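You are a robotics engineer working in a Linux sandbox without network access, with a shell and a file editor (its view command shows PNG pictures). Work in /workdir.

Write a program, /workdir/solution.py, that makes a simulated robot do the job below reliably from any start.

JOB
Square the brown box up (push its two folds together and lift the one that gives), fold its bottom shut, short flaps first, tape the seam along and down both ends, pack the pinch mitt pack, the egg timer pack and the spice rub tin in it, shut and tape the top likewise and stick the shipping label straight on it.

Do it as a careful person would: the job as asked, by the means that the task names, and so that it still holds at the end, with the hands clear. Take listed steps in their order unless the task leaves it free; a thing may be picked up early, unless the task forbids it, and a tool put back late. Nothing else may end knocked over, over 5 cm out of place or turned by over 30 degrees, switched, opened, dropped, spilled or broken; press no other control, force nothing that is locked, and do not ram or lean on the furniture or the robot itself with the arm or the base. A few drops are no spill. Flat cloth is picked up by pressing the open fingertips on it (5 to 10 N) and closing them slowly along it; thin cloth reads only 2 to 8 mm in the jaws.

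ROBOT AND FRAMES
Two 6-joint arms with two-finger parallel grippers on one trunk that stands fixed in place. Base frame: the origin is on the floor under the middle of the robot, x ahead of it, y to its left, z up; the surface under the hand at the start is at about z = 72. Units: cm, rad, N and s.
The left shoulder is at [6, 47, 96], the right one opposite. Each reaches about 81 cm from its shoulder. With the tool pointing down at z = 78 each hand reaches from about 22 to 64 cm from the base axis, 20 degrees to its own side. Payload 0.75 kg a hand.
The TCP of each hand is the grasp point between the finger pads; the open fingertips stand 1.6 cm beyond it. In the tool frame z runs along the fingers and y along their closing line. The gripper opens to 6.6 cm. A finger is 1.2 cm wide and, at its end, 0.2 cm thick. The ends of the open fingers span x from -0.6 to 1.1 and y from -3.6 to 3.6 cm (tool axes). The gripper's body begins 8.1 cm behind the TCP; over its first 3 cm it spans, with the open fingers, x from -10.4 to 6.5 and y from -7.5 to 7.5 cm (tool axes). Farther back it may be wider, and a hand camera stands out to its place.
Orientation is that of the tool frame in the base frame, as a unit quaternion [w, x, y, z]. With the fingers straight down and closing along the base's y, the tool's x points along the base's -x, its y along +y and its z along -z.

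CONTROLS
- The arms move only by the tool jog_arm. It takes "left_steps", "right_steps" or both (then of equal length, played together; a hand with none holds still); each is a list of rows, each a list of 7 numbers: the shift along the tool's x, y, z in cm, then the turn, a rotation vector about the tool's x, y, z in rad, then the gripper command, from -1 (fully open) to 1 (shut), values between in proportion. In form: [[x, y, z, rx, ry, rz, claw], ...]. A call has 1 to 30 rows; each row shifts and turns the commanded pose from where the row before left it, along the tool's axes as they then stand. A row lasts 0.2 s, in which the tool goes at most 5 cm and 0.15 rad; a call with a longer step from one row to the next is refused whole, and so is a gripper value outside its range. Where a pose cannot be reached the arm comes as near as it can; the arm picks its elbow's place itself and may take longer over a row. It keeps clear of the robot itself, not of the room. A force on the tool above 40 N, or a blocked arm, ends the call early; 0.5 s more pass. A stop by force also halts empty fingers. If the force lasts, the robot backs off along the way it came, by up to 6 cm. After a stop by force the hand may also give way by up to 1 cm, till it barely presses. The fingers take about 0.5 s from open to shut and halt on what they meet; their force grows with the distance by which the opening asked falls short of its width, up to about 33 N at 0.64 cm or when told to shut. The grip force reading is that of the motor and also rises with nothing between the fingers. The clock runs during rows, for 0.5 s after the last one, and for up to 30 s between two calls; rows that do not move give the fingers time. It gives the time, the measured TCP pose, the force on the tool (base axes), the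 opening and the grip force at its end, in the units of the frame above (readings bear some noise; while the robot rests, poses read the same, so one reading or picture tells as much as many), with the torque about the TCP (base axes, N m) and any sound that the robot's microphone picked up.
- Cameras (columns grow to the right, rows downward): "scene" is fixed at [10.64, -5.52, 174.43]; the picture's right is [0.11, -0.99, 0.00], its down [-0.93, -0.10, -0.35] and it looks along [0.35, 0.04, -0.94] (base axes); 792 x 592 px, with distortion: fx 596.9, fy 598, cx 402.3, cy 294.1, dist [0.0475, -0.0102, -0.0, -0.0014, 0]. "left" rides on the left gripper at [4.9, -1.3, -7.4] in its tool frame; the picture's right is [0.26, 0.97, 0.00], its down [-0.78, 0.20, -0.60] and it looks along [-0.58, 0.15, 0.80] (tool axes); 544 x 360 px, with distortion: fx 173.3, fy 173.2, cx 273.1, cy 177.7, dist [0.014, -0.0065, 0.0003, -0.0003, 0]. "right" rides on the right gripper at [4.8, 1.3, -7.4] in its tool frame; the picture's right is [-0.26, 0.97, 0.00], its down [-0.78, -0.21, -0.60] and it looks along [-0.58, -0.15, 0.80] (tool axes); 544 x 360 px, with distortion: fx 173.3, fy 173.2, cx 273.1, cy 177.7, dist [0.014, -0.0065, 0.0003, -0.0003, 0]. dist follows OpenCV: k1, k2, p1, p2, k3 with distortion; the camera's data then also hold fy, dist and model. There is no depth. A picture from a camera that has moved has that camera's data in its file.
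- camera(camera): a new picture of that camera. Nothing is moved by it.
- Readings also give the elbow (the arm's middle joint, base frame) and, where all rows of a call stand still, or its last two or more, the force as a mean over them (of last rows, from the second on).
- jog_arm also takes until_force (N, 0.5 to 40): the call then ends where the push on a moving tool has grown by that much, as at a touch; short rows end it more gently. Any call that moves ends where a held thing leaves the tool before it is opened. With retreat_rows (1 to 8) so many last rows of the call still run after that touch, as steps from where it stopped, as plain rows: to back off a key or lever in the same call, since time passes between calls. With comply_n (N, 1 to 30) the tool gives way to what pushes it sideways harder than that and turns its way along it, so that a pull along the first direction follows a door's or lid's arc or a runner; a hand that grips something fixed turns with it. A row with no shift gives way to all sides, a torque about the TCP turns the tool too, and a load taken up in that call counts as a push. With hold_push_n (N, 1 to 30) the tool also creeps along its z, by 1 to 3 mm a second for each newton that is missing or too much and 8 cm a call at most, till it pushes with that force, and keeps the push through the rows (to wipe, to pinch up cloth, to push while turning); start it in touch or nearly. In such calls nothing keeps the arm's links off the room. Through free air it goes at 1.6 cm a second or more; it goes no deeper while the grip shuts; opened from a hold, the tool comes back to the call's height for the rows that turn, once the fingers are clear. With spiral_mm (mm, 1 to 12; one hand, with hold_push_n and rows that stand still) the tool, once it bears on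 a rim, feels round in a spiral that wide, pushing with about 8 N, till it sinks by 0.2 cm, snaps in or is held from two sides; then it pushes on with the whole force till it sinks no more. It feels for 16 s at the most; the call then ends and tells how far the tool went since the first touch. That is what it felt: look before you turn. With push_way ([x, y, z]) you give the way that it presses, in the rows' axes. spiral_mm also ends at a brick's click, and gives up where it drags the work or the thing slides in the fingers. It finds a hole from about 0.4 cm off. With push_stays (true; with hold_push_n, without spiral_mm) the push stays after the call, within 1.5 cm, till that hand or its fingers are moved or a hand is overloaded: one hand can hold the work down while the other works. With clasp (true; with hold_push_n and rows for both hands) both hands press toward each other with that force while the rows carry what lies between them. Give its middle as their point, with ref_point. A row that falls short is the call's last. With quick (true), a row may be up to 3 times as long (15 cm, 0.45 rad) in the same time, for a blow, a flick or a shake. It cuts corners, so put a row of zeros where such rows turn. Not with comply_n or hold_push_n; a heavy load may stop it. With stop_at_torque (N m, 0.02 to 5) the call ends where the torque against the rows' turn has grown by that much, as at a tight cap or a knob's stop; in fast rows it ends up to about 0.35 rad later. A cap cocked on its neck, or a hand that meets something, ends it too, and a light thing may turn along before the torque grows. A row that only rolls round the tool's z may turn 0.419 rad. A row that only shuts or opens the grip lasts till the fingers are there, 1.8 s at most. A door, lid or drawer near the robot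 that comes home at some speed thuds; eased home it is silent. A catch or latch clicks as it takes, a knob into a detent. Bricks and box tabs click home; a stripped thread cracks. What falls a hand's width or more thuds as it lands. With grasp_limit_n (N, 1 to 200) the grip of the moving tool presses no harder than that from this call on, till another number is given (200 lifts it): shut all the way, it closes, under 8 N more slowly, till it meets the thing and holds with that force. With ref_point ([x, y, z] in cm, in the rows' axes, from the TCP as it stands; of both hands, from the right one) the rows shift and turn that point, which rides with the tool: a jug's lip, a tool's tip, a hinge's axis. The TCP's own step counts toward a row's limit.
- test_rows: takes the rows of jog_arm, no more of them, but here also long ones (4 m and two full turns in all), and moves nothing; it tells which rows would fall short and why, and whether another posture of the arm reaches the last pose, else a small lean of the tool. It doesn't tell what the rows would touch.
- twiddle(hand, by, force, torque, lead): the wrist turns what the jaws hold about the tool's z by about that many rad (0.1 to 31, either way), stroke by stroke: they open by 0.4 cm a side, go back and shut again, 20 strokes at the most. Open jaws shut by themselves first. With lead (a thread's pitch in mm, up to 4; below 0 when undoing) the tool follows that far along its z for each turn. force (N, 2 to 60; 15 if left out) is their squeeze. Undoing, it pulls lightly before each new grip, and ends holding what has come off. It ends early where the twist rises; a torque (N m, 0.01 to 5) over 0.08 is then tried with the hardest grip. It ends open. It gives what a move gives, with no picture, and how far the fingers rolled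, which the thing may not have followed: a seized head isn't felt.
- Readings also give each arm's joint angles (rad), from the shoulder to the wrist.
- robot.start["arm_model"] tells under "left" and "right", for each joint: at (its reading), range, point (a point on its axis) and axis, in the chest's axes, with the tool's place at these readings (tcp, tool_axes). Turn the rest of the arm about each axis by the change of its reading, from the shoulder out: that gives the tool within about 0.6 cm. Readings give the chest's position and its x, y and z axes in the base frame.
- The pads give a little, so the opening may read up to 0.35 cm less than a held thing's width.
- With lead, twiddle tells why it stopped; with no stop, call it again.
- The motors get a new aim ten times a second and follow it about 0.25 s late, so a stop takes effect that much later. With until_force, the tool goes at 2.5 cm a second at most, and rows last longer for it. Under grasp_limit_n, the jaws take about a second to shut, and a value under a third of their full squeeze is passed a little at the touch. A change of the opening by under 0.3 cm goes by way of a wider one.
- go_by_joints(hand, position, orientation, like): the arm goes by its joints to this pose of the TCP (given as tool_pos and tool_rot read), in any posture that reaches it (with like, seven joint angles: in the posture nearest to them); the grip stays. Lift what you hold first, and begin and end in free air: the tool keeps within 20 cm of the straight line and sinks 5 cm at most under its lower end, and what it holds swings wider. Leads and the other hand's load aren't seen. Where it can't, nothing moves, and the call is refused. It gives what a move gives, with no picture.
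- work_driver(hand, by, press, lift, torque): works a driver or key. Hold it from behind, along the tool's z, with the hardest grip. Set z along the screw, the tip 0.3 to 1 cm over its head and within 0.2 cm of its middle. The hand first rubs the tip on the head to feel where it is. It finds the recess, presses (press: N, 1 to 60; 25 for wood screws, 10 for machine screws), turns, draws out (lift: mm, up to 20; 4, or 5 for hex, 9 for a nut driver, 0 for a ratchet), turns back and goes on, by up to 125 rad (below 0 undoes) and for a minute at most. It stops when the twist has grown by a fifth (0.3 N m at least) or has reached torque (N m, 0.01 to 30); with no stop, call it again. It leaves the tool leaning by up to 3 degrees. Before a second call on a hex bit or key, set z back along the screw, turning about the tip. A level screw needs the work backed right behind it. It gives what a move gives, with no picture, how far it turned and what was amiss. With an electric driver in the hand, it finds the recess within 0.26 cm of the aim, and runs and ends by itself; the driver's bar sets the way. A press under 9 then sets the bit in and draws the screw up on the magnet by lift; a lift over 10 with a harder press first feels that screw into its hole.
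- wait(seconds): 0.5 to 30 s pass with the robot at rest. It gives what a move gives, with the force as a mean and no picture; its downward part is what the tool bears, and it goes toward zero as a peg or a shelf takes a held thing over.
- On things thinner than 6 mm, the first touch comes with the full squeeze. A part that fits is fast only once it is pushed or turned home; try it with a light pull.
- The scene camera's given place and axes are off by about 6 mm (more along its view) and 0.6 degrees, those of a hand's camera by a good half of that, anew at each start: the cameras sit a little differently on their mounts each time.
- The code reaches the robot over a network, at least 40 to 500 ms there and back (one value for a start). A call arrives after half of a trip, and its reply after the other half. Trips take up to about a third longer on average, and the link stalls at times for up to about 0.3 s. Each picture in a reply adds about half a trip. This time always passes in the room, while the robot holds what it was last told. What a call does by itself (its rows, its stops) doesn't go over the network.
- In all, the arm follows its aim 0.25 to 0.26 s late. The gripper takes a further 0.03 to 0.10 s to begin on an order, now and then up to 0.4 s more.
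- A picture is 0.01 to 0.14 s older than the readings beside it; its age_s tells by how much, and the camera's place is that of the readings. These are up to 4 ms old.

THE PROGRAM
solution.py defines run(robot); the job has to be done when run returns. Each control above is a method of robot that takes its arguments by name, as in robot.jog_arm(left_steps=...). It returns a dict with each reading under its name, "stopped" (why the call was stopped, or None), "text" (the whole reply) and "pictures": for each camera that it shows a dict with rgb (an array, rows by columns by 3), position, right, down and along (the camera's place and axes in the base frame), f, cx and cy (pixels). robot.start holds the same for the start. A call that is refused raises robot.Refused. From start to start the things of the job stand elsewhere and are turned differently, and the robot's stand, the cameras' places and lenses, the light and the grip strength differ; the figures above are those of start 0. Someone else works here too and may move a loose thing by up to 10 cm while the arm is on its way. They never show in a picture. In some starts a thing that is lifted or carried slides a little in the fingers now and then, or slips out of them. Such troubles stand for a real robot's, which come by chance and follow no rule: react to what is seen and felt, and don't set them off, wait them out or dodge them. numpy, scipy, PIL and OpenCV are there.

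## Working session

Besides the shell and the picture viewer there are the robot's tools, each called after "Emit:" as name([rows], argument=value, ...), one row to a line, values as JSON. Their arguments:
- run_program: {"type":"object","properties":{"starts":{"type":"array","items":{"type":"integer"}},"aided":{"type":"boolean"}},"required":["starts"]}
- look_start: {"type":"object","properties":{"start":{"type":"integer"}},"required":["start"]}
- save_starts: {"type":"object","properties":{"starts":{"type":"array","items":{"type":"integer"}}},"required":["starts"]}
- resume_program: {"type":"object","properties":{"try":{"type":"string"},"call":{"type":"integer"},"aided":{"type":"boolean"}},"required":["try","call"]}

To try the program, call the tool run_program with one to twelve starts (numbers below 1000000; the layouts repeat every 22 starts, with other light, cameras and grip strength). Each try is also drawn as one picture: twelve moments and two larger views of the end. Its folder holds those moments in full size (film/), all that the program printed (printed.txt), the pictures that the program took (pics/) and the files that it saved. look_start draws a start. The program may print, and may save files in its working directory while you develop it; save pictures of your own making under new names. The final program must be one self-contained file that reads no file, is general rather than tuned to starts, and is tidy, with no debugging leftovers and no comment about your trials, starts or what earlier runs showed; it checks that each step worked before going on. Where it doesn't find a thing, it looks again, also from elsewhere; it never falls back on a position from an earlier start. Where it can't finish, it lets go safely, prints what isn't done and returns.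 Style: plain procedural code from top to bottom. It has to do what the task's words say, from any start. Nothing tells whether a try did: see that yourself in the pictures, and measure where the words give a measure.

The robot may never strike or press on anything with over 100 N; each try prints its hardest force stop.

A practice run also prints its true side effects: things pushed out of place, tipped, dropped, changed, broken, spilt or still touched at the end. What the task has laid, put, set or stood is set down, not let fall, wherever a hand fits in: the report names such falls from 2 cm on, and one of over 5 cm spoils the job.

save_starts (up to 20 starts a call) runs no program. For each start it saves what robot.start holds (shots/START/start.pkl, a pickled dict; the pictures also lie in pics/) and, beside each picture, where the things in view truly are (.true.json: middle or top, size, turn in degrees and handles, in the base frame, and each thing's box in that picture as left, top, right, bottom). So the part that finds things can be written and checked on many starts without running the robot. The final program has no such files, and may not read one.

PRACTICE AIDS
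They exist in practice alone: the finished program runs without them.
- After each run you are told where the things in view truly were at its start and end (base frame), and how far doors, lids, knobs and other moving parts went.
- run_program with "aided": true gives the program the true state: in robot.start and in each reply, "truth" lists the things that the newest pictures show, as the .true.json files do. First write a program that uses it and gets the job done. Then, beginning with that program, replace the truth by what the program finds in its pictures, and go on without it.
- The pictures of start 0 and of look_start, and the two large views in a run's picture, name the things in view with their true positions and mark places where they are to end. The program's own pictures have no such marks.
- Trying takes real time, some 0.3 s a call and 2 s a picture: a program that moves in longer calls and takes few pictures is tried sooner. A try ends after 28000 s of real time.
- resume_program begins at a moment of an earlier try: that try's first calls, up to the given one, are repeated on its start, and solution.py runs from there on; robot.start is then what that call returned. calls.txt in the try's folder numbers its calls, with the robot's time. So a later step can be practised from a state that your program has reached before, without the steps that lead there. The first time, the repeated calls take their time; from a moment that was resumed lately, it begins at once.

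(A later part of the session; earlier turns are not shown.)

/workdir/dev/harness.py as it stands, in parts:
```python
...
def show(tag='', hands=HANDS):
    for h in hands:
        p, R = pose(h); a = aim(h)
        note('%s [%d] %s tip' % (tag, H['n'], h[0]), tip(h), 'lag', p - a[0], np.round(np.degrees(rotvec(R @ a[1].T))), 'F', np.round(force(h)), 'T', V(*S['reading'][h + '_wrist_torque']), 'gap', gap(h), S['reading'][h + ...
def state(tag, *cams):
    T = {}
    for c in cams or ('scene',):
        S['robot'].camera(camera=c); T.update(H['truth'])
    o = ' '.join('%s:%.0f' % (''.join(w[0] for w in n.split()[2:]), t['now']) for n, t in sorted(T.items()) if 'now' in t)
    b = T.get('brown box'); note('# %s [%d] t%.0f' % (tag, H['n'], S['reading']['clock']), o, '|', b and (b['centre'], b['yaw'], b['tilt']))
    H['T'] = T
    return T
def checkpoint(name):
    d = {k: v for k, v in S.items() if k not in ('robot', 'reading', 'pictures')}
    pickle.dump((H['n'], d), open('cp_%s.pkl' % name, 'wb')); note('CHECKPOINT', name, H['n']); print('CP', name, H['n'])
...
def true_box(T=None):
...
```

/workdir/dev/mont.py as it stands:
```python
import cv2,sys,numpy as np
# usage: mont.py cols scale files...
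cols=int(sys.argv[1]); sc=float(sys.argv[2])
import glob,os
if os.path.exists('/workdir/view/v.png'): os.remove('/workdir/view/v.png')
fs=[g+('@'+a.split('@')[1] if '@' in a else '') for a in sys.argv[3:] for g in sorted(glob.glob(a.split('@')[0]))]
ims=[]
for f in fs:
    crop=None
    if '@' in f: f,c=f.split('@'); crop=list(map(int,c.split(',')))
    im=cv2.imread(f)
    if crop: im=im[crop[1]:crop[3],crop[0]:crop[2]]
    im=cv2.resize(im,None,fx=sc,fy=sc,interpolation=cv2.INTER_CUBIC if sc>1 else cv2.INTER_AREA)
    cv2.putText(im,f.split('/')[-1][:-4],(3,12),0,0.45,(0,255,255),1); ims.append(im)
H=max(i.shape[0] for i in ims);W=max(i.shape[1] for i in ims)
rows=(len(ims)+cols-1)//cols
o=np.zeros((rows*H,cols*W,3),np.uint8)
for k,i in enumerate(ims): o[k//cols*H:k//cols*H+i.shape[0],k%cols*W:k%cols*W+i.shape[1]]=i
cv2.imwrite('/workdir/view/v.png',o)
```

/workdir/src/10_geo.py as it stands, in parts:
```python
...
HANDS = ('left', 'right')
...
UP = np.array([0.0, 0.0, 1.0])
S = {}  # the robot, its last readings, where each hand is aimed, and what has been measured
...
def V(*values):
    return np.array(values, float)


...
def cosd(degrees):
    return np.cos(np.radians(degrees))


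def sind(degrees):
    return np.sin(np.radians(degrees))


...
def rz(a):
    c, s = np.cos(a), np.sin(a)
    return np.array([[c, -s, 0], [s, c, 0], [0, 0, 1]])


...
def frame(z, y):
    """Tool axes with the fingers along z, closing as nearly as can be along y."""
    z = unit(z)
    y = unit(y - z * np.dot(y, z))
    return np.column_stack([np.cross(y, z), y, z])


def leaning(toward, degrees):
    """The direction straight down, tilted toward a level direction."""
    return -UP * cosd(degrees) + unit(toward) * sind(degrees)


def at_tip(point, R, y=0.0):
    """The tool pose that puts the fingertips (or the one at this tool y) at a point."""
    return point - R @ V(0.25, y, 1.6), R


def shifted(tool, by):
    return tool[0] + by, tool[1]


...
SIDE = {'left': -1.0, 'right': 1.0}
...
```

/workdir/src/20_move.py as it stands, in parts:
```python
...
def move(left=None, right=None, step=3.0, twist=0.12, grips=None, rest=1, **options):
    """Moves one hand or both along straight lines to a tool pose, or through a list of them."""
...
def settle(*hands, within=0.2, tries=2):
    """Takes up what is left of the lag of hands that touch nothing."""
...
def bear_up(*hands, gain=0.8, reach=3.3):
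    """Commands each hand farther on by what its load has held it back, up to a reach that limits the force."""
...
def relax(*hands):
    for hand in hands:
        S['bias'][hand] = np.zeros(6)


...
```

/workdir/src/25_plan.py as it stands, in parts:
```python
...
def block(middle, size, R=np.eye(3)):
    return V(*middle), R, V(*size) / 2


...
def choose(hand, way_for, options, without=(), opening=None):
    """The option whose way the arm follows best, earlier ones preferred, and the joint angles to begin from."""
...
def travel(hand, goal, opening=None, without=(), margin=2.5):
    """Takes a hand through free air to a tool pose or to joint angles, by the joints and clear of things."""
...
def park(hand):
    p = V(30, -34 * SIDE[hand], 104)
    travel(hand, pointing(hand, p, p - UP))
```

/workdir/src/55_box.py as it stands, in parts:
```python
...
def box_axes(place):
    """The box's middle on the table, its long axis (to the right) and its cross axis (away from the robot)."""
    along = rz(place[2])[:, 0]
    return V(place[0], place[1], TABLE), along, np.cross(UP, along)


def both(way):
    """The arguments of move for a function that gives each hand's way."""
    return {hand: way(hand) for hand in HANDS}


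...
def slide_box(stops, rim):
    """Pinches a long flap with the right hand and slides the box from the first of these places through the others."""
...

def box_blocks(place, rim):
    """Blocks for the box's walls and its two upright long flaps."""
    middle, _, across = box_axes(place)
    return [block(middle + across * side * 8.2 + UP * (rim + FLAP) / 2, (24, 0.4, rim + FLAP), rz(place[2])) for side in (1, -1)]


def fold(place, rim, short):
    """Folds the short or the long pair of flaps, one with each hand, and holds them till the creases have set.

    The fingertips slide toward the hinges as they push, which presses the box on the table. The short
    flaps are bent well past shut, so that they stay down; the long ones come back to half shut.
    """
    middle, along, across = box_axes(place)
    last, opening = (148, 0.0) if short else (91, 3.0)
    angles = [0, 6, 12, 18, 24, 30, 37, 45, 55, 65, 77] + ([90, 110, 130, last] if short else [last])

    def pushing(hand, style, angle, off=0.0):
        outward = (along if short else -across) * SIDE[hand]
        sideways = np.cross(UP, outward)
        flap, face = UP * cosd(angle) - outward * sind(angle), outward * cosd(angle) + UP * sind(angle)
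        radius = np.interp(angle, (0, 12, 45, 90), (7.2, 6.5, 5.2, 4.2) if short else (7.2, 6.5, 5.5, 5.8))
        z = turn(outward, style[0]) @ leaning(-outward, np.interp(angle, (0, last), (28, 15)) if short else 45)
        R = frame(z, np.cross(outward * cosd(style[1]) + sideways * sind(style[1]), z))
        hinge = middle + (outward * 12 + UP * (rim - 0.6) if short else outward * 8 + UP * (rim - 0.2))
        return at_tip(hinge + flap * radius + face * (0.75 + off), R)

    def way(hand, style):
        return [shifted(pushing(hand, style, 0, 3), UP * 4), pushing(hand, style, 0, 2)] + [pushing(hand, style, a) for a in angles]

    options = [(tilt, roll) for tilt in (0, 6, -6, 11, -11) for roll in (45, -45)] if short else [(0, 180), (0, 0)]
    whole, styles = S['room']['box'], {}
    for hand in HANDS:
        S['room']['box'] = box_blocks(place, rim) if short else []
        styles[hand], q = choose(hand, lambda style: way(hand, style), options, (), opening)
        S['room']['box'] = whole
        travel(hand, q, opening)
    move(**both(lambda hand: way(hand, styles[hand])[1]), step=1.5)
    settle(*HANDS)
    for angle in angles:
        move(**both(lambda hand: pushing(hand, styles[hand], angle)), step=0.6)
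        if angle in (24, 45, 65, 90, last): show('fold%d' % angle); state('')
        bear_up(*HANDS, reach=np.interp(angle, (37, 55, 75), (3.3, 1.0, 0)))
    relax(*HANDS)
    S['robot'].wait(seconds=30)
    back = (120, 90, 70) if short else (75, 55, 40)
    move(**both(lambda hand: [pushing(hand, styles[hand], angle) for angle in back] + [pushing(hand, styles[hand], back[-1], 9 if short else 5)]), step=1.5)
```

```bash
cd /workdir; cat dev/harness.py dev/mk.sh dev/load.py dev/L dev/e20.py dev/t18.py; echo ------; cat dev/e7.py; echo -----; cat dev/e6.py
```

```text
# ======== development harness ========
import pickle, sys, traceback, time
np.set_printoptions(precision=2, suppress=True, linewidth=170)
LOG = open('log.txt', 'w'); H = dict(n=0, pic=0, truth={})
def note(*a): print(*a, file=LOG); LOG.flush()
class Proxy:
    def __init__(s, r): s.r = r; s.start = r.start; s.Refused = r.Refused
    def __getattr__(s, k):
        def f(**a):
            r = getattr(s.r, k)(**a); H['n'] += 1
            if r.get('truth'): H['truth'] = {t['name']: t for t in r['truth']}
            if k == 'camera':
                H['pic'] = H['n']; H['last'] = r['pictures'][a['camera']]
                pickle.dump((H['last'], H['truth'], {x: y for x, y in S['reading'].items() if x not in ('pictures', 'text')}, S['error'], S.get('scene error')), open('%03d_%s.pkl' % (H['n'], a['camera']), 'wb'))
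                cv2.imwrite('%03d_%s.png' % (H['n'], a['camera']), H['last']['rgb'][:, :, ::-1])
            else:
                x = [l for l in r['text'].split('\n') if not l.startswith(('clock', 'left_', 'right_', 'chest', 'left joints', 'right joints', 'truth', 'stops so'))]
                if x: note('   call', H['n'], [l[:200] for l in x])
            return r
        return f
def show(tag='', hands=HANDS):
    for h in hands:
        p, R = pose(h); a = aim(h)
        note('%s [%d] %s tip' % (tag, H['n'], h[0]), tip(h), 'lag', p - a[0], np.round(np.degrees(rotvec(R @ a[1].T))), 'F', np.round(force(h)), 'T', V(*S['reading'][h + '_wrist_torque']), 'gap', gap(h), S['reading'][h + '_grip_force'])
def state(tag, *cams):
    T = {}
    for c in cams or ('scene',):
        S['robot'].camera(camera=c); T.update(H['truth'])
    o = ' '.join('%s:%.0f' % (''.join(w[0] for w in n.split()[2:]), t['now']) for n, t in sorted(T.items()) if 'now' in t)
    b = T.get('brown box'); note('# %s [%d] t%.0f' % (tag, H['n'], S['reading']['clock']), o, '|', b and (b['centre'], b['yaw'], b['tilt']))
    H['T'] = T
    return T
def checkpoint(name):
    d = {k: v for k, v in S.items() if k not in ('robot', 'reading', 'pictures')}
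    pickle.dump((H['n'], d), open('cp_%s.pkl' % name, 'wb')); note('CHECKPOINT', name, H['n']); print('CP', name, H['n'])
def run(robot):
    begin(Proxy(robot))
    H['truth'] = {t['name']: t for t in robot.start.get('truth') or []}
    if RESUME:
        H['n'], d = pickle.load(open(RESUME, 'rb')); S.update(d); H['n'] = CALL or H['n']
    try:
        experiment()
    except Exception:
        note(traceback.format_exc()); print(traceback.format_exc()[-600:])
def true_box(T=None):
    T = T or H['T']
    def pairs():
        g = lambda n: V(*T['brown box ' + n]['centre']) if 'brown box ' + n in T else None
        l, r, b, f = g('left wall'), g('right wall'), g('back wall'), V(*T['brown box']['centre']) if 'brown box' in T else None
        if l is not None and r is not None: return (l + r) / 2, np.arctan2(*(r - l)[1::-1])
        if b is not None and f is not None: return (b + f) / 2, np.radians(T['brown box']['yaw'])
    if pairs() is None:
        for c in ('left', 'right'):
            S['robot'].camera(camera=c); T.update(H['truth'])
    c, a = pairs(); note('   true box', c, np.degrees(a).round(1))
    return V(c[0], c[1], a)
_play = play; H['data'] = []
def play(paths, rest=1, **options):
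    r = _play(paths, rest, **options)
    if not r:
        for h in paths:
            q = joints(h); H['data'].append((h, nearest_posture(h, *S['sent'][h], q), q, V(*S['reading'][h + '_ft_force']), V(*S['reading'][h + '_wrist_torque'])))
        pickle.dump(H['data'], open('data.pkl', 'wb'))
    return r
#!/bin/bash
# mk.sh experiment.py [checkpoint.pkl]
cd /workdir; cat src/*.py dev/harness.py $1 > solution.py
if [ -n "$2" ]; then echo "RESUME = '/workdir/$2'" >> solution.py; else echo "RESUME = None" >> solution.py; fi
echo "CALL = ${3:-0}" >> solution.py
python3 -m py_compile solution.py
import glob,pickle,json,sys,time
for f in sorted(glob.glob('/workdir/src/*.py')): exec(compile(open(f).read(),f,'exec'))
np.set_printoptions(precision=2, suppress=True, linewidth=170)
def TT(st):
    T={}
    for s in (st,(st+22)%44):
        if s>39: continue
        for c in ('left','right','scene'):
            for t in json.load(open(f'/workdir/shots/{s}/pics/000_{c}.true.json'))['things']: T.setdefault(t['name'],t)
    return T
class FakeRobot: pass
def fake(st):
    r=FakeRobot(); r.start=pickle.load(open(f'/workdir/shots/{st}/start.pkl','rb')); S.clear(); begin(r); return r
def shot(path):
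    pic,T,rd,err,se=pickle.load(open(path,'rb')); S.update(reading=rd,error=err)
    if se is not None: S['scene error']=se
    return prepared(path.split('_')[-1][:-4],pic),T
def rectify(cam,origin,a,b,ar,br,k=30):
    u,v=np.meshgrid(np.arange(ar[0],ar[1],1/k),np.arange(br[1],br[0],-1/k))
    im=cv2.remap(cam['rgb'],*[np.ascontiguousarray(x) for x in np.moveaxis(project(cam,origin+u[...,None]*a+v[...,None]*b).astype(np.float32),-1,0)],cv2.INTER_CUBIC)[:,:,::-1].copy()
    for x in range(int(np.ceil(ar[0])),int(ar[1])+1):
        for y in range(int(np.ceil(br[0])),int(br[1])+1):
            cv2.circle(im,(int((x-ar[0])*k),int((br[1]-y)*k)),2 if x%5==0 and y%5==0 else 1,(255,255,0) if x%5==0 or y%5==0 else (0,200,0),-1)
        if x%5==0: cv2.putText(im,str(x),(int((x-ar[0])*k),12),0,0.45,(255,0,0))
    for y in range(int(np.ceil(br[0])),int(br[1])+1):
        if y%5==0: cv2.putText(im,str(y),(0,int((br[1]-y)*k)),0,0.45,(255,0,0))
    return im
#!/bin/bash
cd /workdir; R=$(ls -d runs/* | tail -1); echo $R; cut -c1-${1:-170} $R/log.txt
def experiment():
    state('0'); place = true_box(); goal = V(38, -11, np.radians(-3))
    S['room']['box'] = [block((*place[:2], 85.2), (24.8, 16.8, 26.4), rz(place[2]))]
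    park('left')
    slide_box([place, V(38, -13, goal[2]), goal], 18.3); state('slid'); place = true_box(); checkpoint('slid')
    S['room']['box'] = [block((*place[:2], 85.2), (24.8, 16.8, 26.4), rz(place[2]))]
    fold(place, 18.3, True); state('short'); place = true_box(); checkpoint('short')
    fold(place, 18.3, False); state('long'); place = true_box(); checkpoint('long')
exec(open('/workdir/dev/load.py').read())
note=print
fake(3); n,d=pickle.load(open('/workdir/runs/035_start3/cp_long.pkl','rb')); S.update(d)
q=V(-0.66,0.56,1.66,1.16,2.02,0.41)
mid,along,across=box_axes(V(36.9,-13,-np.pi/2))
def gun(a,z,lean): return gun_tool(mid-along*a+UP*(18.5+z),upright(np.pi/2,lean))
goal=[q for q in joints_for('right',gun(-18,6,10)) if q[4]<0][0]; start=q
stops = [start] + [V(q[0] + (other[0] - q[0]) * 0.25, -0.3, 1.87, 1.57, np.sign(q[4]) * 0.8, 1.5) for q, other in ((start, goal), (goal, start))] + [goal]
for a,b in zip(stops,stops[1:]):
    for q in joint_line('right',a,b)[::2]:
        p,R=forward('right',q); print(q,p,R[:,0])
------
def experiment():
    o, ex = V(*S['flat'][:2], TABLE), rz(S['flat'][2])[:, 0]; ey = np.cross(UP, ex)
    RR = aim('right')[1]; hinge = o + ex * 11.4 + UP * 0.4
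    def arc(a0, a1, r=15.8, R=None):
        move(right=[at_tip(hinge + r * (ex * cosd(a) + UP * sind(a)), RR if R is None else R) for a in np.linspace(a0, a1, int(abs(a1 - a0) / 5) + 1)], step=0.8); show('arc%d' % a1, ['right']); state('arc%d' % a1)
    state('a', 'scene', 'right')
    move(left=[shifted(aim('left'), -ex * 3 + UP * 5), shifted(aim('left'), -ex * 18 + UP * 10)], step=1.5); state('left away')
    arc(100, 120, 15.6); arc(120, 135, 15.6); arc(135, 150, 15.6); state('b', 'scene', 'right')
    arc(150, 120, 16.2); arc(120, 90, 16.6); arc(90, 60, 17.5); arc(60, 40, 17.5); S['reading'] = S['robot'].wait(seconds=10); state('free')
-----
def square_try(o, ex):
    ey = np.cross(UP, ex)
    RL, RR = frame(leaning(ex, 19), np.cross(UP, ex)), frame(leaning(-ex, 27), np.cross(UP, -ex))
    L0 = o - ex * 13.5; R0 = o + ex * 29.5
    travel('right', at_tip(R0 + UP * 6, RR), 3.0); travel('left', at_tip(L0 + UP * 6, RL), 3.0); show('up')
    move(left=at_tip(L0 + UP * 1.5, RL), right=at_tip(R0 + UP * 1.5, RR), step=1.5); settle(*HANDS); show('low')
    move(left=at_tip(L0 - UP * 0.1, RL), right=at_tip(R0 - UP * 0.0, RR), step=0.4, rest=2); show('touch')
    zl, zr = [UP * (tip(h)[2] - TABLE + d) for h, d in zip(HANDS, (0.25, 0.4))]
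    move(left=at_tip(L0 + zl, RL), right=at_tip(R0 + zr, RR), step=0.4, rest=2); show('hover')
    move(left=at_tip(o - ex * 12.4 + zl, RL), right=at_tip(o + ex * 28.2 + zr, RR), step=0.5); show('push'); state('push', 'scene', 'left', 'right')
    for d in (1, 2, 3):
        move(right=at_tip(o + ex * (28.2 - d) + zr + UP * (d - 1) * 0.7, RR), step=0.3); show('push%d' % d); state('push')
    hinge = o + ex * 12 + UP * 0.4
    move(right=at_tip(hinge + 14.5 * (ex * cosd(20) + UP * sind(20)), RR), step=0.5); show('20'); state('20')
    for a0, a1 in ((20, 40), (40, 70), (70, 85), (85, 100)):
        move(right=[at_tip(hinge + 15.6 * (ex * cosd(a) + UP * sind(a)), RR) for a in np.arange(a0 + 5, a1 + 1, 5)], step=0.7); show('arc%d' % a1)
        state('arc%d' % a1)
        if a1 == 40:
            checkpoint('a40')
            move(left=at_tip(o - ex * 12.6 + zl + UP * 0.3, frame(leaning(ex, 50), np.cross(UP, ex)))); show('lean'); state('lean')
    checkpoint('open')
    move(right=shifted(aim('right'), ex * 3), step=1); state('back3')
    move(right=shifted(aim('right'), ex * 3), step=1); state('back6')
    move(right=shifted(aim('right'), ex * 8 + UP * 6), step=1); state('back')
    S['robot'].wait(seconds=10); state('wait')
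def experiment():
    square_try(V(*S['flat'][:2], TABLE), rz(S['flat'][2])[:, 0])
```

```bash
cd /workdir; dev/L; ls runs/042_start3 runs/042_start3/film
```

```text
runs/042_start3
# 0 [97] t174 bbf:0 btf:1 bw:94 fbf:1 ftf:0 lbf:0 ltf:1 lw:86 rbf:-0 rtf:-0 rw:86 | ([29.2, -12.6, 85.1], -90.0, 90)
   true box [ 37.4  -13.15  85.1 ] -90.5
   choose right (np.float64(0.9991901216192974), 1)
# slid [108] t207 bbf:0 btf:2 bw:102 fbf:0 ftf:-1 lbf:0 ltf:1 lw:78 rbf:-0 rtf:-0 rw:78 | ([37.0, -20.0, 85.1], -3.0, 90)
   true box [ 39.15 -12.05  85.1 ] -3.5
CHECKPOINT slid 108
   choose left (np.float64(0.3464301434074787), (11, 45))
   choose right (0, None)
Traceback (most recent call last):
  File "solution.py", line 1038, in run
    experiment()
    ~~~~~~~~~~^^
  File "solution.py", line 1067, in experiment
    fold(place, 18.3, True); state('short'); place = true_box(); checkpoint('short')
    ~~~~^^^^^^^^^^^^^^^^^^^
  File "solution.py", line 903, in fold
    styles[hand], q = choose(hand, lambda style: way(hand, style), options, (), opening)
                      ~~~~~~^^^^^^^^^^^^^^^^^^^^^^^^^^^^^^^^^^^^^^^^^^^^^^^^^^^^^^^^^^^^
  File "solution.py", line 476, in choose
    raise Trouble('the %s hand has no way to do the next step' % hand)
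<run_path>.Trouble: the right hand has no way to do the next step

runs/042_start3:
097_scene.pkl
097_scene.png
108_scene.pkl
108_scene.png
calls.txt
cp_slid.pkl
data.pkl
film
film.png
log.txt
pics
printed.txt
solution.py

runs/042_start3/film:
00_174s.png
01_174s.png
02_174s.png
03_175s.png
04_175s.png
05_186s.png
06_186s.png
07_199s.png
08_199s.png
09_207s.png
10_207s.png
11_212s.png
```

View /workdir/start0/pics/000_scene.png

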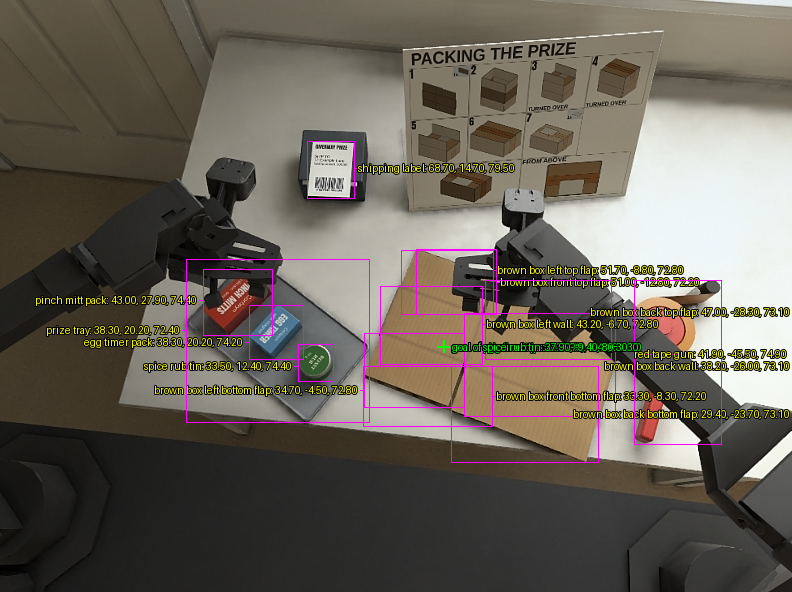

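```bash
cd /workdir; python3 dev/mont.py 2 0.8 runs/042_start3/097_scene.png runs/042_start3/108_scene.png runs/042_start3/film/06_186s.png runs/042_start3/film/11_212s.png; cat dev/lay.py; python3 dev/lay.py | head -40
```

```text
exec(open('/workdir/dev/load.py').read())
K=4.2; W,Hh=int(130*K),int(62*K)
def px(p): return (int((55-p[1])*K),int((78-p[0])*K))
def rect(im,c,size,yaw,col,th=1):
    R=rz(np.radians(yaw))[:2,:2]; P=[px(np.array(c[:2])+R@V(a*size[0]/2,b*size[1]/2)) for a,b in((1,1),(1,-1),(-1,-1),(-1,1))]
    cv2.polylines(im,[np.array(P)],True,col,th)
ims=[]
for st in range(22):
    T=TT(st); im=np.full((Hh,W,3),255,np.uint8)
    for y in range(-70,51,10): cv2.line(im,px((78,y)),px((16,y)),(200,200,200) if y else (120,120,120))
    for x in range(20,71,10): cv2.line(im,px((x,55)),px((x,-75)),(200,200,200) if x!=40 else (120,120,120))
    for n,t in T.items():
        if n=='brown box':
            ex=rz(np.radians(t['yaw']))[:,0]; rect(im,V(*t['centre'])+8*ex,(40,26.3),t['yaw'],(0,100,180),2)
        elif not n.startswith('brown'):
            rect(im,t['centre'],t['size'],t['yaw'],(0,0,255) if 'gun' in n else (160,0,0),1)
    cv2.putText(im,str(st),(3,18),0,0.7,(0,0,0),2); cv2.rectangle(im,(0,0),(W-1,Hh-1),(0,0,0)); ims.append(im)
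    if st==0: print({n:(t['size']) for n,t in T.items() if not n.startswith('brown')})
ims+= [np.full((Hh,W,3),255,np.uint8)]*2
cv2.imwrite('/workdir/view/v.png',np.vstack([np.hstack(ims[i:i+4]) for i in range(0,24,4)]))
{'pinch mitt pack': [10.5, 5.2, 4.0], 'egg timer pack': [7.5, 5.0, 3.6], 'spice rub tin': [5.6, 5.6, 4.0], 'shipping label': [7.6, 11.4, 0.0], 'prize tray': [17.0, 29.0, 0.8], 'red tape gun': [30.7, 12.5, 5.8]}
```

View /workdir/view/v.png

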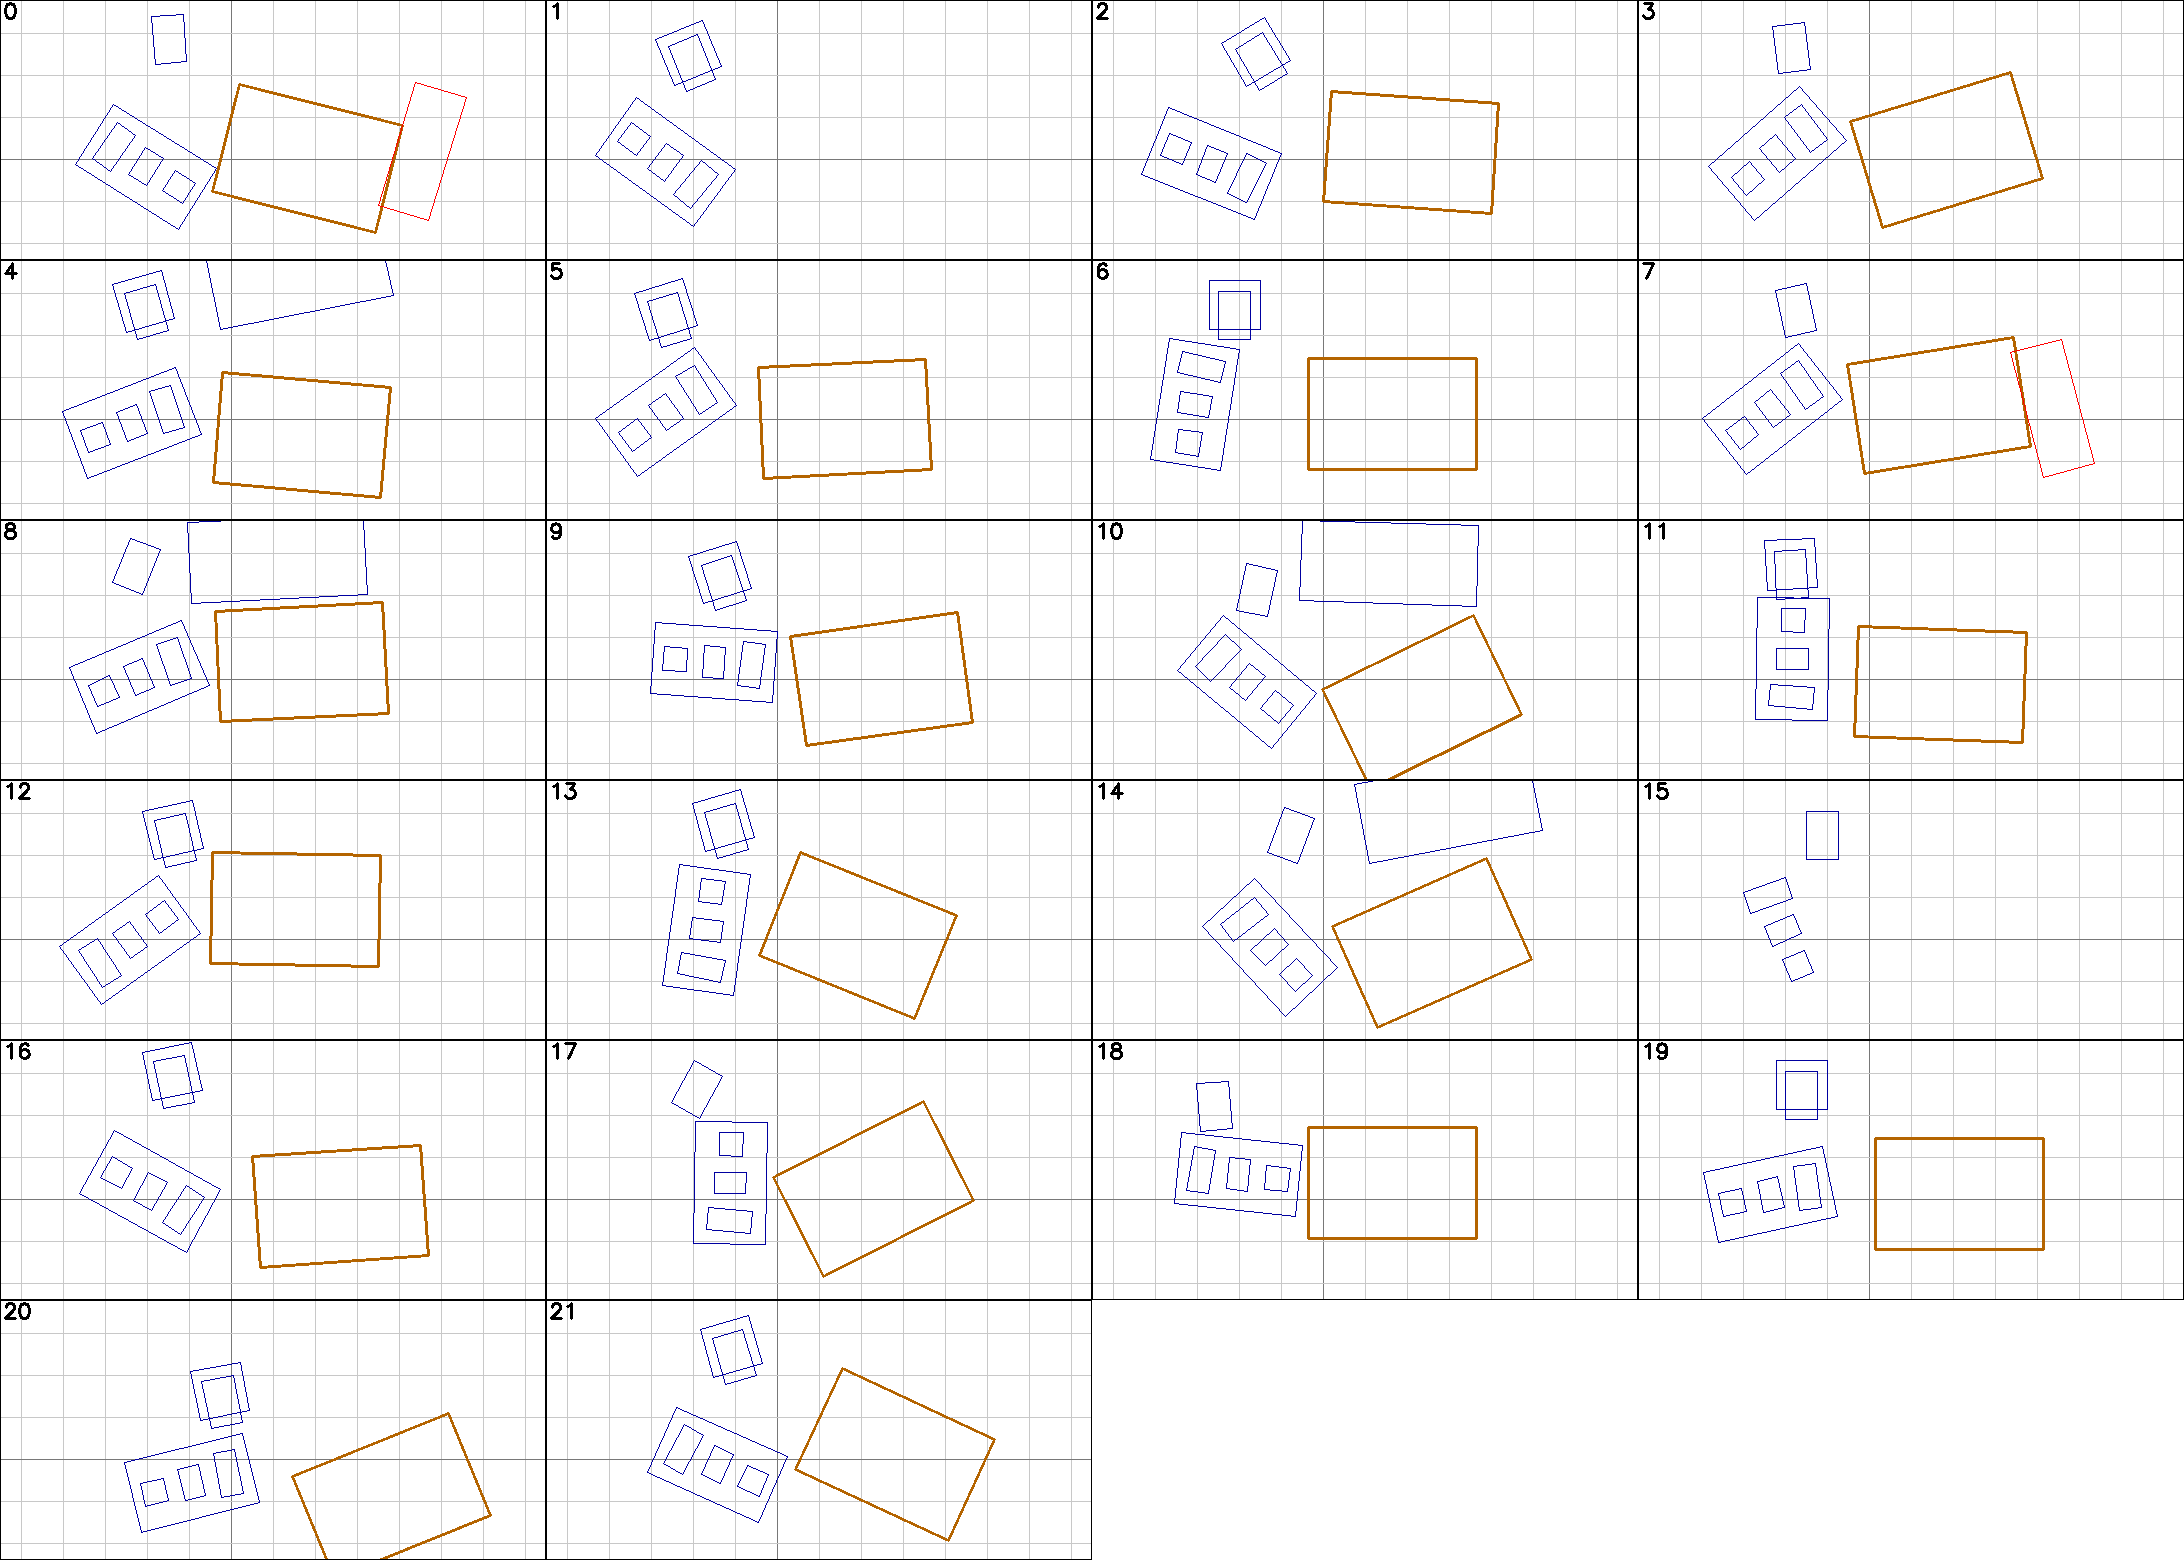

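```bash
cd /workdir; python3 dev/mont.py 2 0.7 runs/042_start3/097_scene.png runs/042_start3/108_scene.png runs/042_start3/film/06_186s.png runs/042_start3/film/11_212s.png
```

```text
(no output)
```

View /workdir/view/v.png

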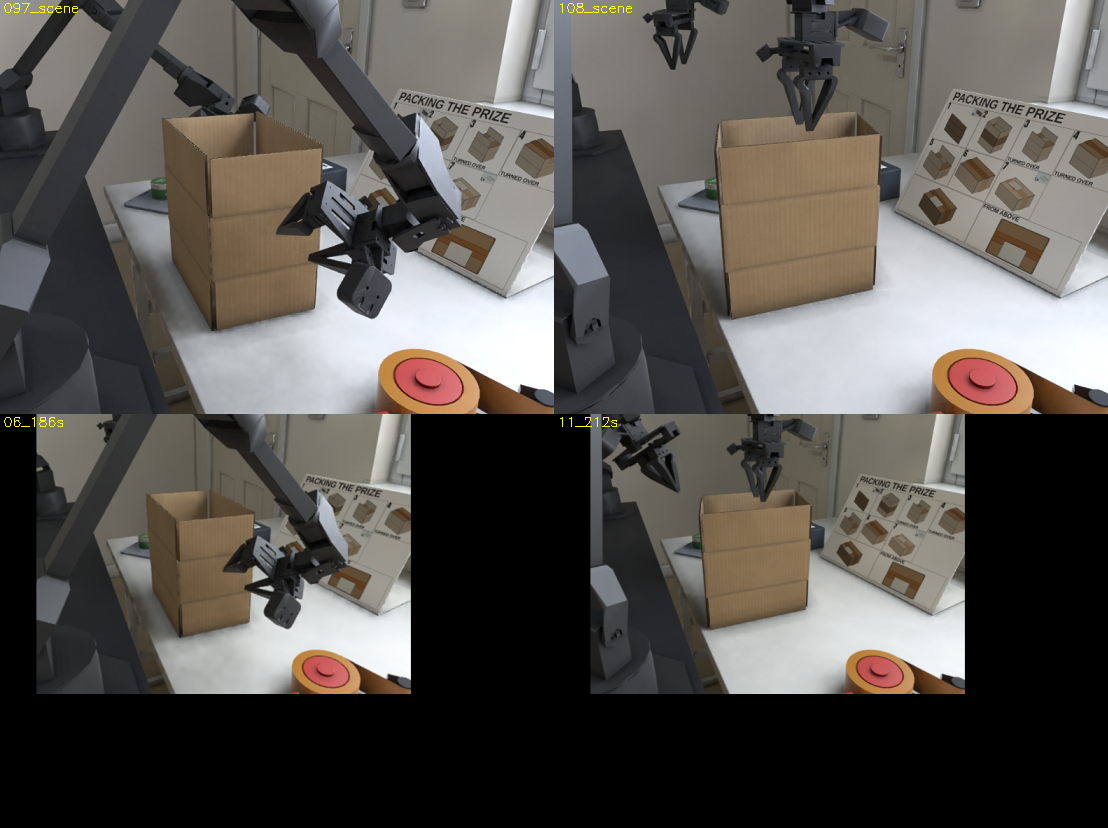

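```bash
cd /workdir; awk '/^def crease_short/,/^# ----/' runs/035_start3/solution.py | head -80; cut -c1-150 runs/031_start3/log.txt | tail -30
```

```text
def crease_short(place, rim):
    """Bends both short flaps well past shut, so that they stay shut."""
    middle, along, across = box_axes(place)

    def pushing(hand, angle, radius=4.2, off=0.0):
        outward = along * SIDE[hand]
        flap, face = UP * cosd(angle) - outward * sind(angle), outward * cosd(angle) + UP * sind(angle)
        R = frame(leaning(-outward, np.interp(angle, (0, 150), (50, 15))), np.cross(outward, UP))
        return at_tip(middle + outward * 12 + UP * (rim - 0.6) + flap * radius + face * (0.8 + off), R)

    for hand in HANDS:
        travel(hand, ease(hand, [pushing(hand, 0, off=3)] + [pushing(hand, angle) for angle in range(0, 156, 15)])[1], 2.0)
    for a0, a1 in ((0, 45), (45, 90), (90, 155)):
        move(**both(lambda hand: [pushing(hand, angle) for angle in np.linspace(a0, a1, 6)]), step=0.7)
        show('short'); state('short%d' % a1)
    move(**both(lambda hand: [pushing(hand, angle) for angle in (120, 100, 80)] + [pushing(hand, 80, off=11)]), step=1.5)


def crease_long(place, rim):
    """Folds both long flaps down; let go, they stand half shut."""
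    middle, along, across = box_axes(place)

    def pushing(hand, style, angle, off=0.0):
        outward, own = across * SIDE[hand], along * SIDE[hand]
        flap, face = UP * cosd(angle) - outward * sind(angle), outward * cosd(angle) + UP * sind(angle)
        back = own * cosd(style[0]) + outward * sind(style[0])
        R = frame(leaning(-back, style[1]), np.cross(back, UP))
        radius, aside = np.interp(angle, (0, 12, 45, 90), (7.2, 6.5, 5.5, 5.8)), np.interp(angle, (45, 90), (0, 1.0))
        return at_tip(middle + outward * 8 + own * aside + UP * (rim - 0.2) + flap * radius + face * (0.7 + off), R)

    def way(hand, style):
        return [shifted(pushing(hand, style, 0, off=3), UP * 4), pushing(hand, style, 0, off=2)] + [pushing(hand, style, angle) for angle in range(0, 91, 10)]

    styles = {}
    for hand in HANDS:
        styles[hand], q = choose(hand, lambda style: way(hand, style), [(a, b) for b in (48, 40, 56) for a in (20, 10, 0)], ['box'], 0)
        travel(hand, q, 0.0)
    move(**both(lambda hand: way(hand, styles[hand])[1]), step=1.5)
    settle(*HANDS)
    for angle in (0, 6, 12, 18, 24, 30, 37, 45, 55, 65, 75, 85, 91):
        move(**both(lambda hand: pushing(hand, styles[hand], angle)), step=0.6)
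        show('long%d' % angle); note('     bias', np.degrees(S['bias']['left']), np.degrees(S['bias']['right']))
        if angle in (12, 24, 37, 55, 75, 91): state('long%d' % angle); true_box()
        bear_up(*HANDS) if angle < 80 else relax(*HANDS)
    S['robot'].wait(seconds=25)
    move(**both(lambda hand: [pushing(hand, styles[hand], angle) for angle in (80, 60, 40)] + [pushing(hand, styles[hand], 40, off=5)]), step=1.5)




# ---------------------------------------------------------------- the tape gun
# 0 [97] t174 bbf:0 btf:1 bw:94 fbf:1 ftf:0 lbf:0 ltf:1 lw:86 rbf:-0 rtf:-0 rw:86 | ([29.2, -12.6, 85.1], -90.0, 90)
   true box [ 37.4  -13.15  85.1 ] -90.5 dz 0.0
# at45 [103] t193 bbf:0 btf:3 bw:91 fbf:1 ftf:-0 lbf:29 ltf:1 lw:89 rbf:30 rtf:-0 rw:89 | ([29.9, -13.3, 85.1], -91.0, 90)
 [103] l tip [38.35 -2.82 93.47] lag [0.85 0.73 0.24] [-0. -0.  1.] F [-8. 15.  2.] gap 2.0 0.7
 [103] r tip [ 38.29 -23.75  93.25] lag [ 0.93 -1.    0.02] [-0. -0. -1.] F [-9. -9.  4.] gap 2.04 0.0
# at100 [105] t196 bbf:0 btf:3 bw:91 fbf:1 ftf:-0 lbf:85 ltf:1 lw:89 rbf:96 rtf:-0 rw:89 | ([29.8, -13.3, 85.1], -91.0, 90)
# at100 [107] t201 bbf:0 btf:1 bw:91 fbf:1 ftf:0 lbf:47 ltf:1 lw:89 rbf:51 rtf:-0 rw:89 | ([29.5, -13.7, 85.1], -90.0, 90)
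# at150 [109] t206 bbf:0 btf:0 bw:91 fbf:-1 ftf:2 lbf:141 ltf:1 lw:89 rbf:141 rtf:-0 rw:89 | ([29.3, -13.5, 85.1], -89.0, 90)
 [109] l tip [37.07 -4.5  86.99] lag [-0.42 -0.53  0.52] [-1. -0. -0.] F [-10.  13.   1.] gap 1.99 0.1
 [109] r tip [ 37.37 -21.91  86.55] lag [0.03 0.43 0.08] [ 0. -0.  0.] F [-9. -3.  1.] gap 2.05 0.2
# at60 [111] t210 bbf:0 btf:0 bw:91 fbf:-1 ftf:1 lbf:76 ltf:1 lw:89 rbf:76 rtf:-0 rw:89 | ([29.4, -13.6, 85.1], -89.0, 90)
# at150 [113] t215 bbf:0 btf:1 bw:92 fbf:-2 ftf:1 lbf:142 ltf:1 lw:88 rbf:142 rtf:-0 rw:88 | ([29.5, -13.5, 85.1], -89.0, 90)
# w [115] t215 bbf:0 btf:1 bw:92 fbf:-2 ftf:1 lbf:142 ltf:1 lw:88 rbf:141 rtf:-0 rw:88 | ([29.5, -13.5, 85.1], -89.0, 90)
# at60 [117] t241 bbf:0 btf:1 bw:92 fbf:-2 ftf:1 lbf:87 ltf:1 lw:88 rbf:86 rtf:-0 rw:88 | ([29.5, -13.5, 85.1], -89.0, 90)
# at170 [119] t246 bbf:0 btf:1 bw:92 fbf:-2 ftf:2 lbf:155 ltf:1 lw:88 rbf:164 rtf:-0 rw:88 | ([29.4, -13.3, 85.1], -89.0, 90)
 [119] l tip [36.88 -3.52 86.4 ] lag [-0.61 -0.82  0.7 ] [-1. -0. -1.] F [ 12. -22.   1.] gap 1.98 0.0
 [119] r tip [ 37.48 -23.19  85.71] lag [0.15 0.43 0.01] [ 1. -0.  0.] F [-6. -4.  1.] gap 2.05 0.0
# at60 [121] t251 bbf:0 btf:1 bw:92 fbf:-2 ftf:2 lbf:91 ltf:1 lw:88 rbf:94 rtf:-0 rw:88 | ([29.4, -13.3, 85.1], -89.0, 90)
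# at188 [123] t256 bbf:0 btf:0 bw:92 fbf:-2 ftf:2 lbf:155 ltf:1 lw:88 rbf:172 rtf:-0 rw:88 | ([28.8, -12.6, 85.2], -89.0, 90)
 [123] l tip [36.33 -3.07 86.05] lag [-1.17 -1.66  0.61] [-2. -0. -1.] F [ 12. -26.  -0.] gap 2.01 0.1
 [123] r tip [ 37.02 -23.2   85.68] lag [-0.31  1.7   0.26] [ 2. -1.  1.] F [-7.  1.  2.] gap 2.05 0.1
# at60 [125] t261 bbf:-0 btf:1 bw:92 fbf:-1 ftf:1 lbf:93 ltf:1 lw:88 rbf:101 rtf:-0 rw:88 | ([28.8, -12.7, 85.1], -89.0, 90)
# w [127] t261 bbf:-0 btf:1 bw:92 fbf:-1 ftf:1 lbf:93 ltf:1 lw:88 rbf:101 rtf:-0 rw:88 | ([28.8, -12.7, 85.1], -89.0, 90)
# end [129] t285 bbf:-0 btf:1 bw:92 fbf:-1 ftf:1 lbf:93 ltf:1 lw:88 rbf:101 rtf:-0 rw:88 | ([28.8, -12.7, 85.1], -89.0, 90)
CHECKPOINT short 129
```

```bash
cd /workdir; python3 - <<'E'
s=open('src/55_box.py').read()
i=s.index('def box_blocks'); 
s=s[:i]+'''def fold(place, rim, short):
    """Folds the short or the long pair of flaps, one with each hand, and holds them till the creases have set.

    The short flaps are bent well past shut, so that they stay down; the long ones come back to half shut.
    On these the fingertips slide toward the hinges as they push, which presses the box on the table.
    """
    middle, along, across = box_axes(place)
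    opening = 2.0 if short else 3.0
    angles = (0, 15, 30, 45, 60, 90, 120, 155) if short else (0, 6, 12, 18, 24, 30, 37, 45, 55, 65, 77, 91)

    def pushing(hand, side, angle, off=0.0):
        outward = (along if short else -across) * SIDE[hand]
        flap, face = UP * cosd(angle) - outward * sind(angle), outward * cosd(angle) + UP * sind(angle)
        radius = 4.2 if short else np.interp(angle, (0, 12, 45, 90), (7.2, 6.5, 5.5, 5.8))
        R = frame(leaning(-outward, np.interp(angle, (0, 150), (50, 15)) if short else 45), np.cross(outward, UP) * side)
        hinge = middle + (outward * 12 + UP * (rim - 0.6) if short else outward * 8 + UP * (rim - 0.2))
        return at_tip(hinge + flap * radius + face * (0.75 + off), R)

    def way(hand, side):
        return [shifted(pushing(hand, side, 0, 3), UP * 4), pushing(hand, side, 0, 2)] + [pushing(hand, side, a) for a in angles]

    sides = {}
    for hand in HANDS:
        sides[hand], q = choose(hand, lambda side: way(hand, side), (1, -1), ['box'], opening)
        travel(hand, q, opening)
    move(**both(lambda hand: way(hand, sides[hand])[1]), step=1.5)
    settle(*HANDS)
    for last, angle in zip(angles[:1] + angles, angles):
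        move(**both(lambda hand: [pushing(hand, sides[hand], a) for a in np.linspace(last, angle, 4)[1:]]), step=0.6)
        if angle in (24, 45, 65, 90, angles[-1]): show('fold%d' % angle); state('')
        bear_up(*HANDS, reach=0 if short else np.interp(angle, (37, 55, 75), (3.3, 1.0, 0)))
    relax(*HANDS)
    S['robot'].wait(seconds=30)
    back = (135, 115, 95, 75) if short else (75, 55, 40)
    move(**both(lambda hand: [pushing(hand, sides[hand], angle) for angle in back] + [pushing(hand, sides[hand], back[-1], 11 if short else 5)]), step=1.5)
'''
open('src/55_box.py','w').write(s)
E
cat > dev/e21.py <<'E'
def boxblock(place, h=26.4): S['room']['box'] = [block((*place[:2], 72 + h / 2), (24.8, 16.8, h), rz(place[2]))]
def experiment():
    state('0'); place = true_box(); goal = V(38, -11, np.radians(-3)); boxblock(place)
    fold(place, 18.3, True); state('short'); place = true_box(); checkpoint('short'); boxblock(place)
    park('left')
    slide_box([place, V(38, -13, goal[2]), goal], 18.3); state('slid'); place = true_box(); checkpoint('slid'); boxblock(place)
    fold(place, 18.3, False); state('long'); place = true_box(); checkpoint('long')
E
dev/mk.sh dev/e21.py runs/029_start3/cp_stood.pkl 96
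```

```text
(no output)
```

Emit:
resume_program(try="029_start3", call=96, aided=true)

```text
start 3: the program ran to its end; ended at 342 s after 54 calls; force stops 0; side effects: none; picture: runs/043_start3/film.png
truly, at the start (base frame, cm): brown box middle [39.9, -10.8, 72.2], turned -73.0 degrees; pinch mitt pack middle [47.4, 15.0, 74.4], turned 37.0 degrees; brown box inside top [35.6, -12.2, 80.3], turned -73.0 degrees; egg timer pack middle [41.5, 21.8, 74.2], turned 41.0 degrees; spice rub tin middle [35.5, 28.8, 74.4], turned 41.0 degrees; shipping label middle [66.6, 18.4, 79.5], turned -83.0 degrees; brown box left bottom flap middle [30.3, -9.6, 72.8], turned to 0.0 degrees (shut 90.0, open 0.0); prize tray middle [41.5, 21.8, 72.4], turned 41.0 degrees; brown box left wall middle [38.7, -7.0, 72.8], turned to 2.0 degrees (shut 90.0, open 0.0); brown box front bottom flap middle [31.2, -13.6, 72.2], turned to 0.0 degrees (shut 90.0, open 0.0); brown box left top flap middle [47.0, -4.4, 72.8], turned to 0.0 degrees (shut 90.0, open 0.0); brown box front top flap middle [48.6, -8.1, 72.2], turned to 0.0 degrees (shut 90.0, open 0.0); brown box back bottom flap middle [35.9, -28.8, 73.1], turned to 0.0 degrees (shut 90.0, open 0.0); brown box back wall middle [44.7, -26.1, 73.1], turned to 178.0 degrees (shut 90.0, open 0.0); brown box back top flap middle [53.4, -23.4, 73.1], turned to 0.0 degrees (shut 90.0, open 0.0); brown box right bottom flap middle [37.5, -32.5, 72.5], turned to -0.0 degrees (shut 90.0, open 0.0)
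truly, at the end (base frame, cm): brown box middle [37.0, -20.2, 85.1], turned -4.0 degrees; spice rub tin middle [35.2, 30.6, 74.4], turned 42.0 degrees; shipping label middle [66.6, 18.4, 79.5], turned -83.0 degrees; brown box front bottom flap middle [37.3, -17.0, 92.7], turned to 52.3 degrees (shut 90.0, open 0.0); brown box back bottom flap middle [38.6, -7.0, 92.9], turned to 48.7 degrees (shut 90.0, open 0.0); brown box back wall middle [38.8, -3.9, 85.1], turned to 92.4 degrees (shut 90.0, open 0.0); brown box left bottom flap middle [29.8, -11.6, 89.7], turned to 92.0 degrees (shut 90.0, open 0.0); brown box left wall middle [25.8, -11.2, 85.1], turned to 87.6 degrees (shut 90.0, open 0.0); brown box right wall middle [50.1, -12.9, 85.1], turned to 87.6 degrees (shut 90.0, open 0.0); brown box front top flap middle [37.0, -20.1, 76.0], turned to 0.9 degrees (shut 90.0, open 0.0); brown box back top flap middle [38.8, -3.9, 76.0], turned to 0.4 degrees (shut 90.0, open 0.0); brown box left top flap middle [25.8, -11.2, 76.4], turned to 1.1 degrees (shut 90.0, open 0.0); brown box right top flap middle [50.1, -12.9, 76.4], turned to -0.0 degrees (shut 90.0, open 0.0); prize tray middle [41.4, 23.9, 72.4], turned 43.0 degrees; red tape gun middle [42.2, -50.3, 74.9], turned -7.0 degrees; label feeder middle [69.2, 18.7, 75.7], turned -83.0 degrees
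truly, parts that move: brown box left bottom flap turns from 90 (shut) to 0 (open) degrees: 0 at the start, 0 to 151.4 on the way, 92 at the end; brown box left wall turns from 90 (shut) to 0 (open) degrees: 2 at the start, 2 to 89.1 on the way, 87.6 at the end; brown box front bottom flap turns from 90 (shut) to 0 (open) degrees: 0 at the start, -2.5 to 88.7 on the way, 52.3 at the end; brown box left top flap turns from 90 (shut) to 0 (open) degrees: 0 at the start, 0 to 1.2 on the way, 1.1 at the end; brown box front top flap turns from 90 (shut) to 0 (open) degrees: 0 at the start, 0 to 3.5 on the way, 0.9 at the end; brown box back bottom flap turns from 90 (shut) to 0 (open) degrees: 0 at the start, 0 to 83.2 on the way, 48.7 at the end; brown box back wall turns from 90 (shut) to 0 (open) degrees: 178 at the start, 90.9 to 178 on the way, 92.4 at the end; brown box back top flap turns from 90 (shut) to 0 (open) degrees: 0 at the start, -0.2 to 2.2 on the way, 0.4 at the end
CP short 118
CP slid 127
CP long 150
```

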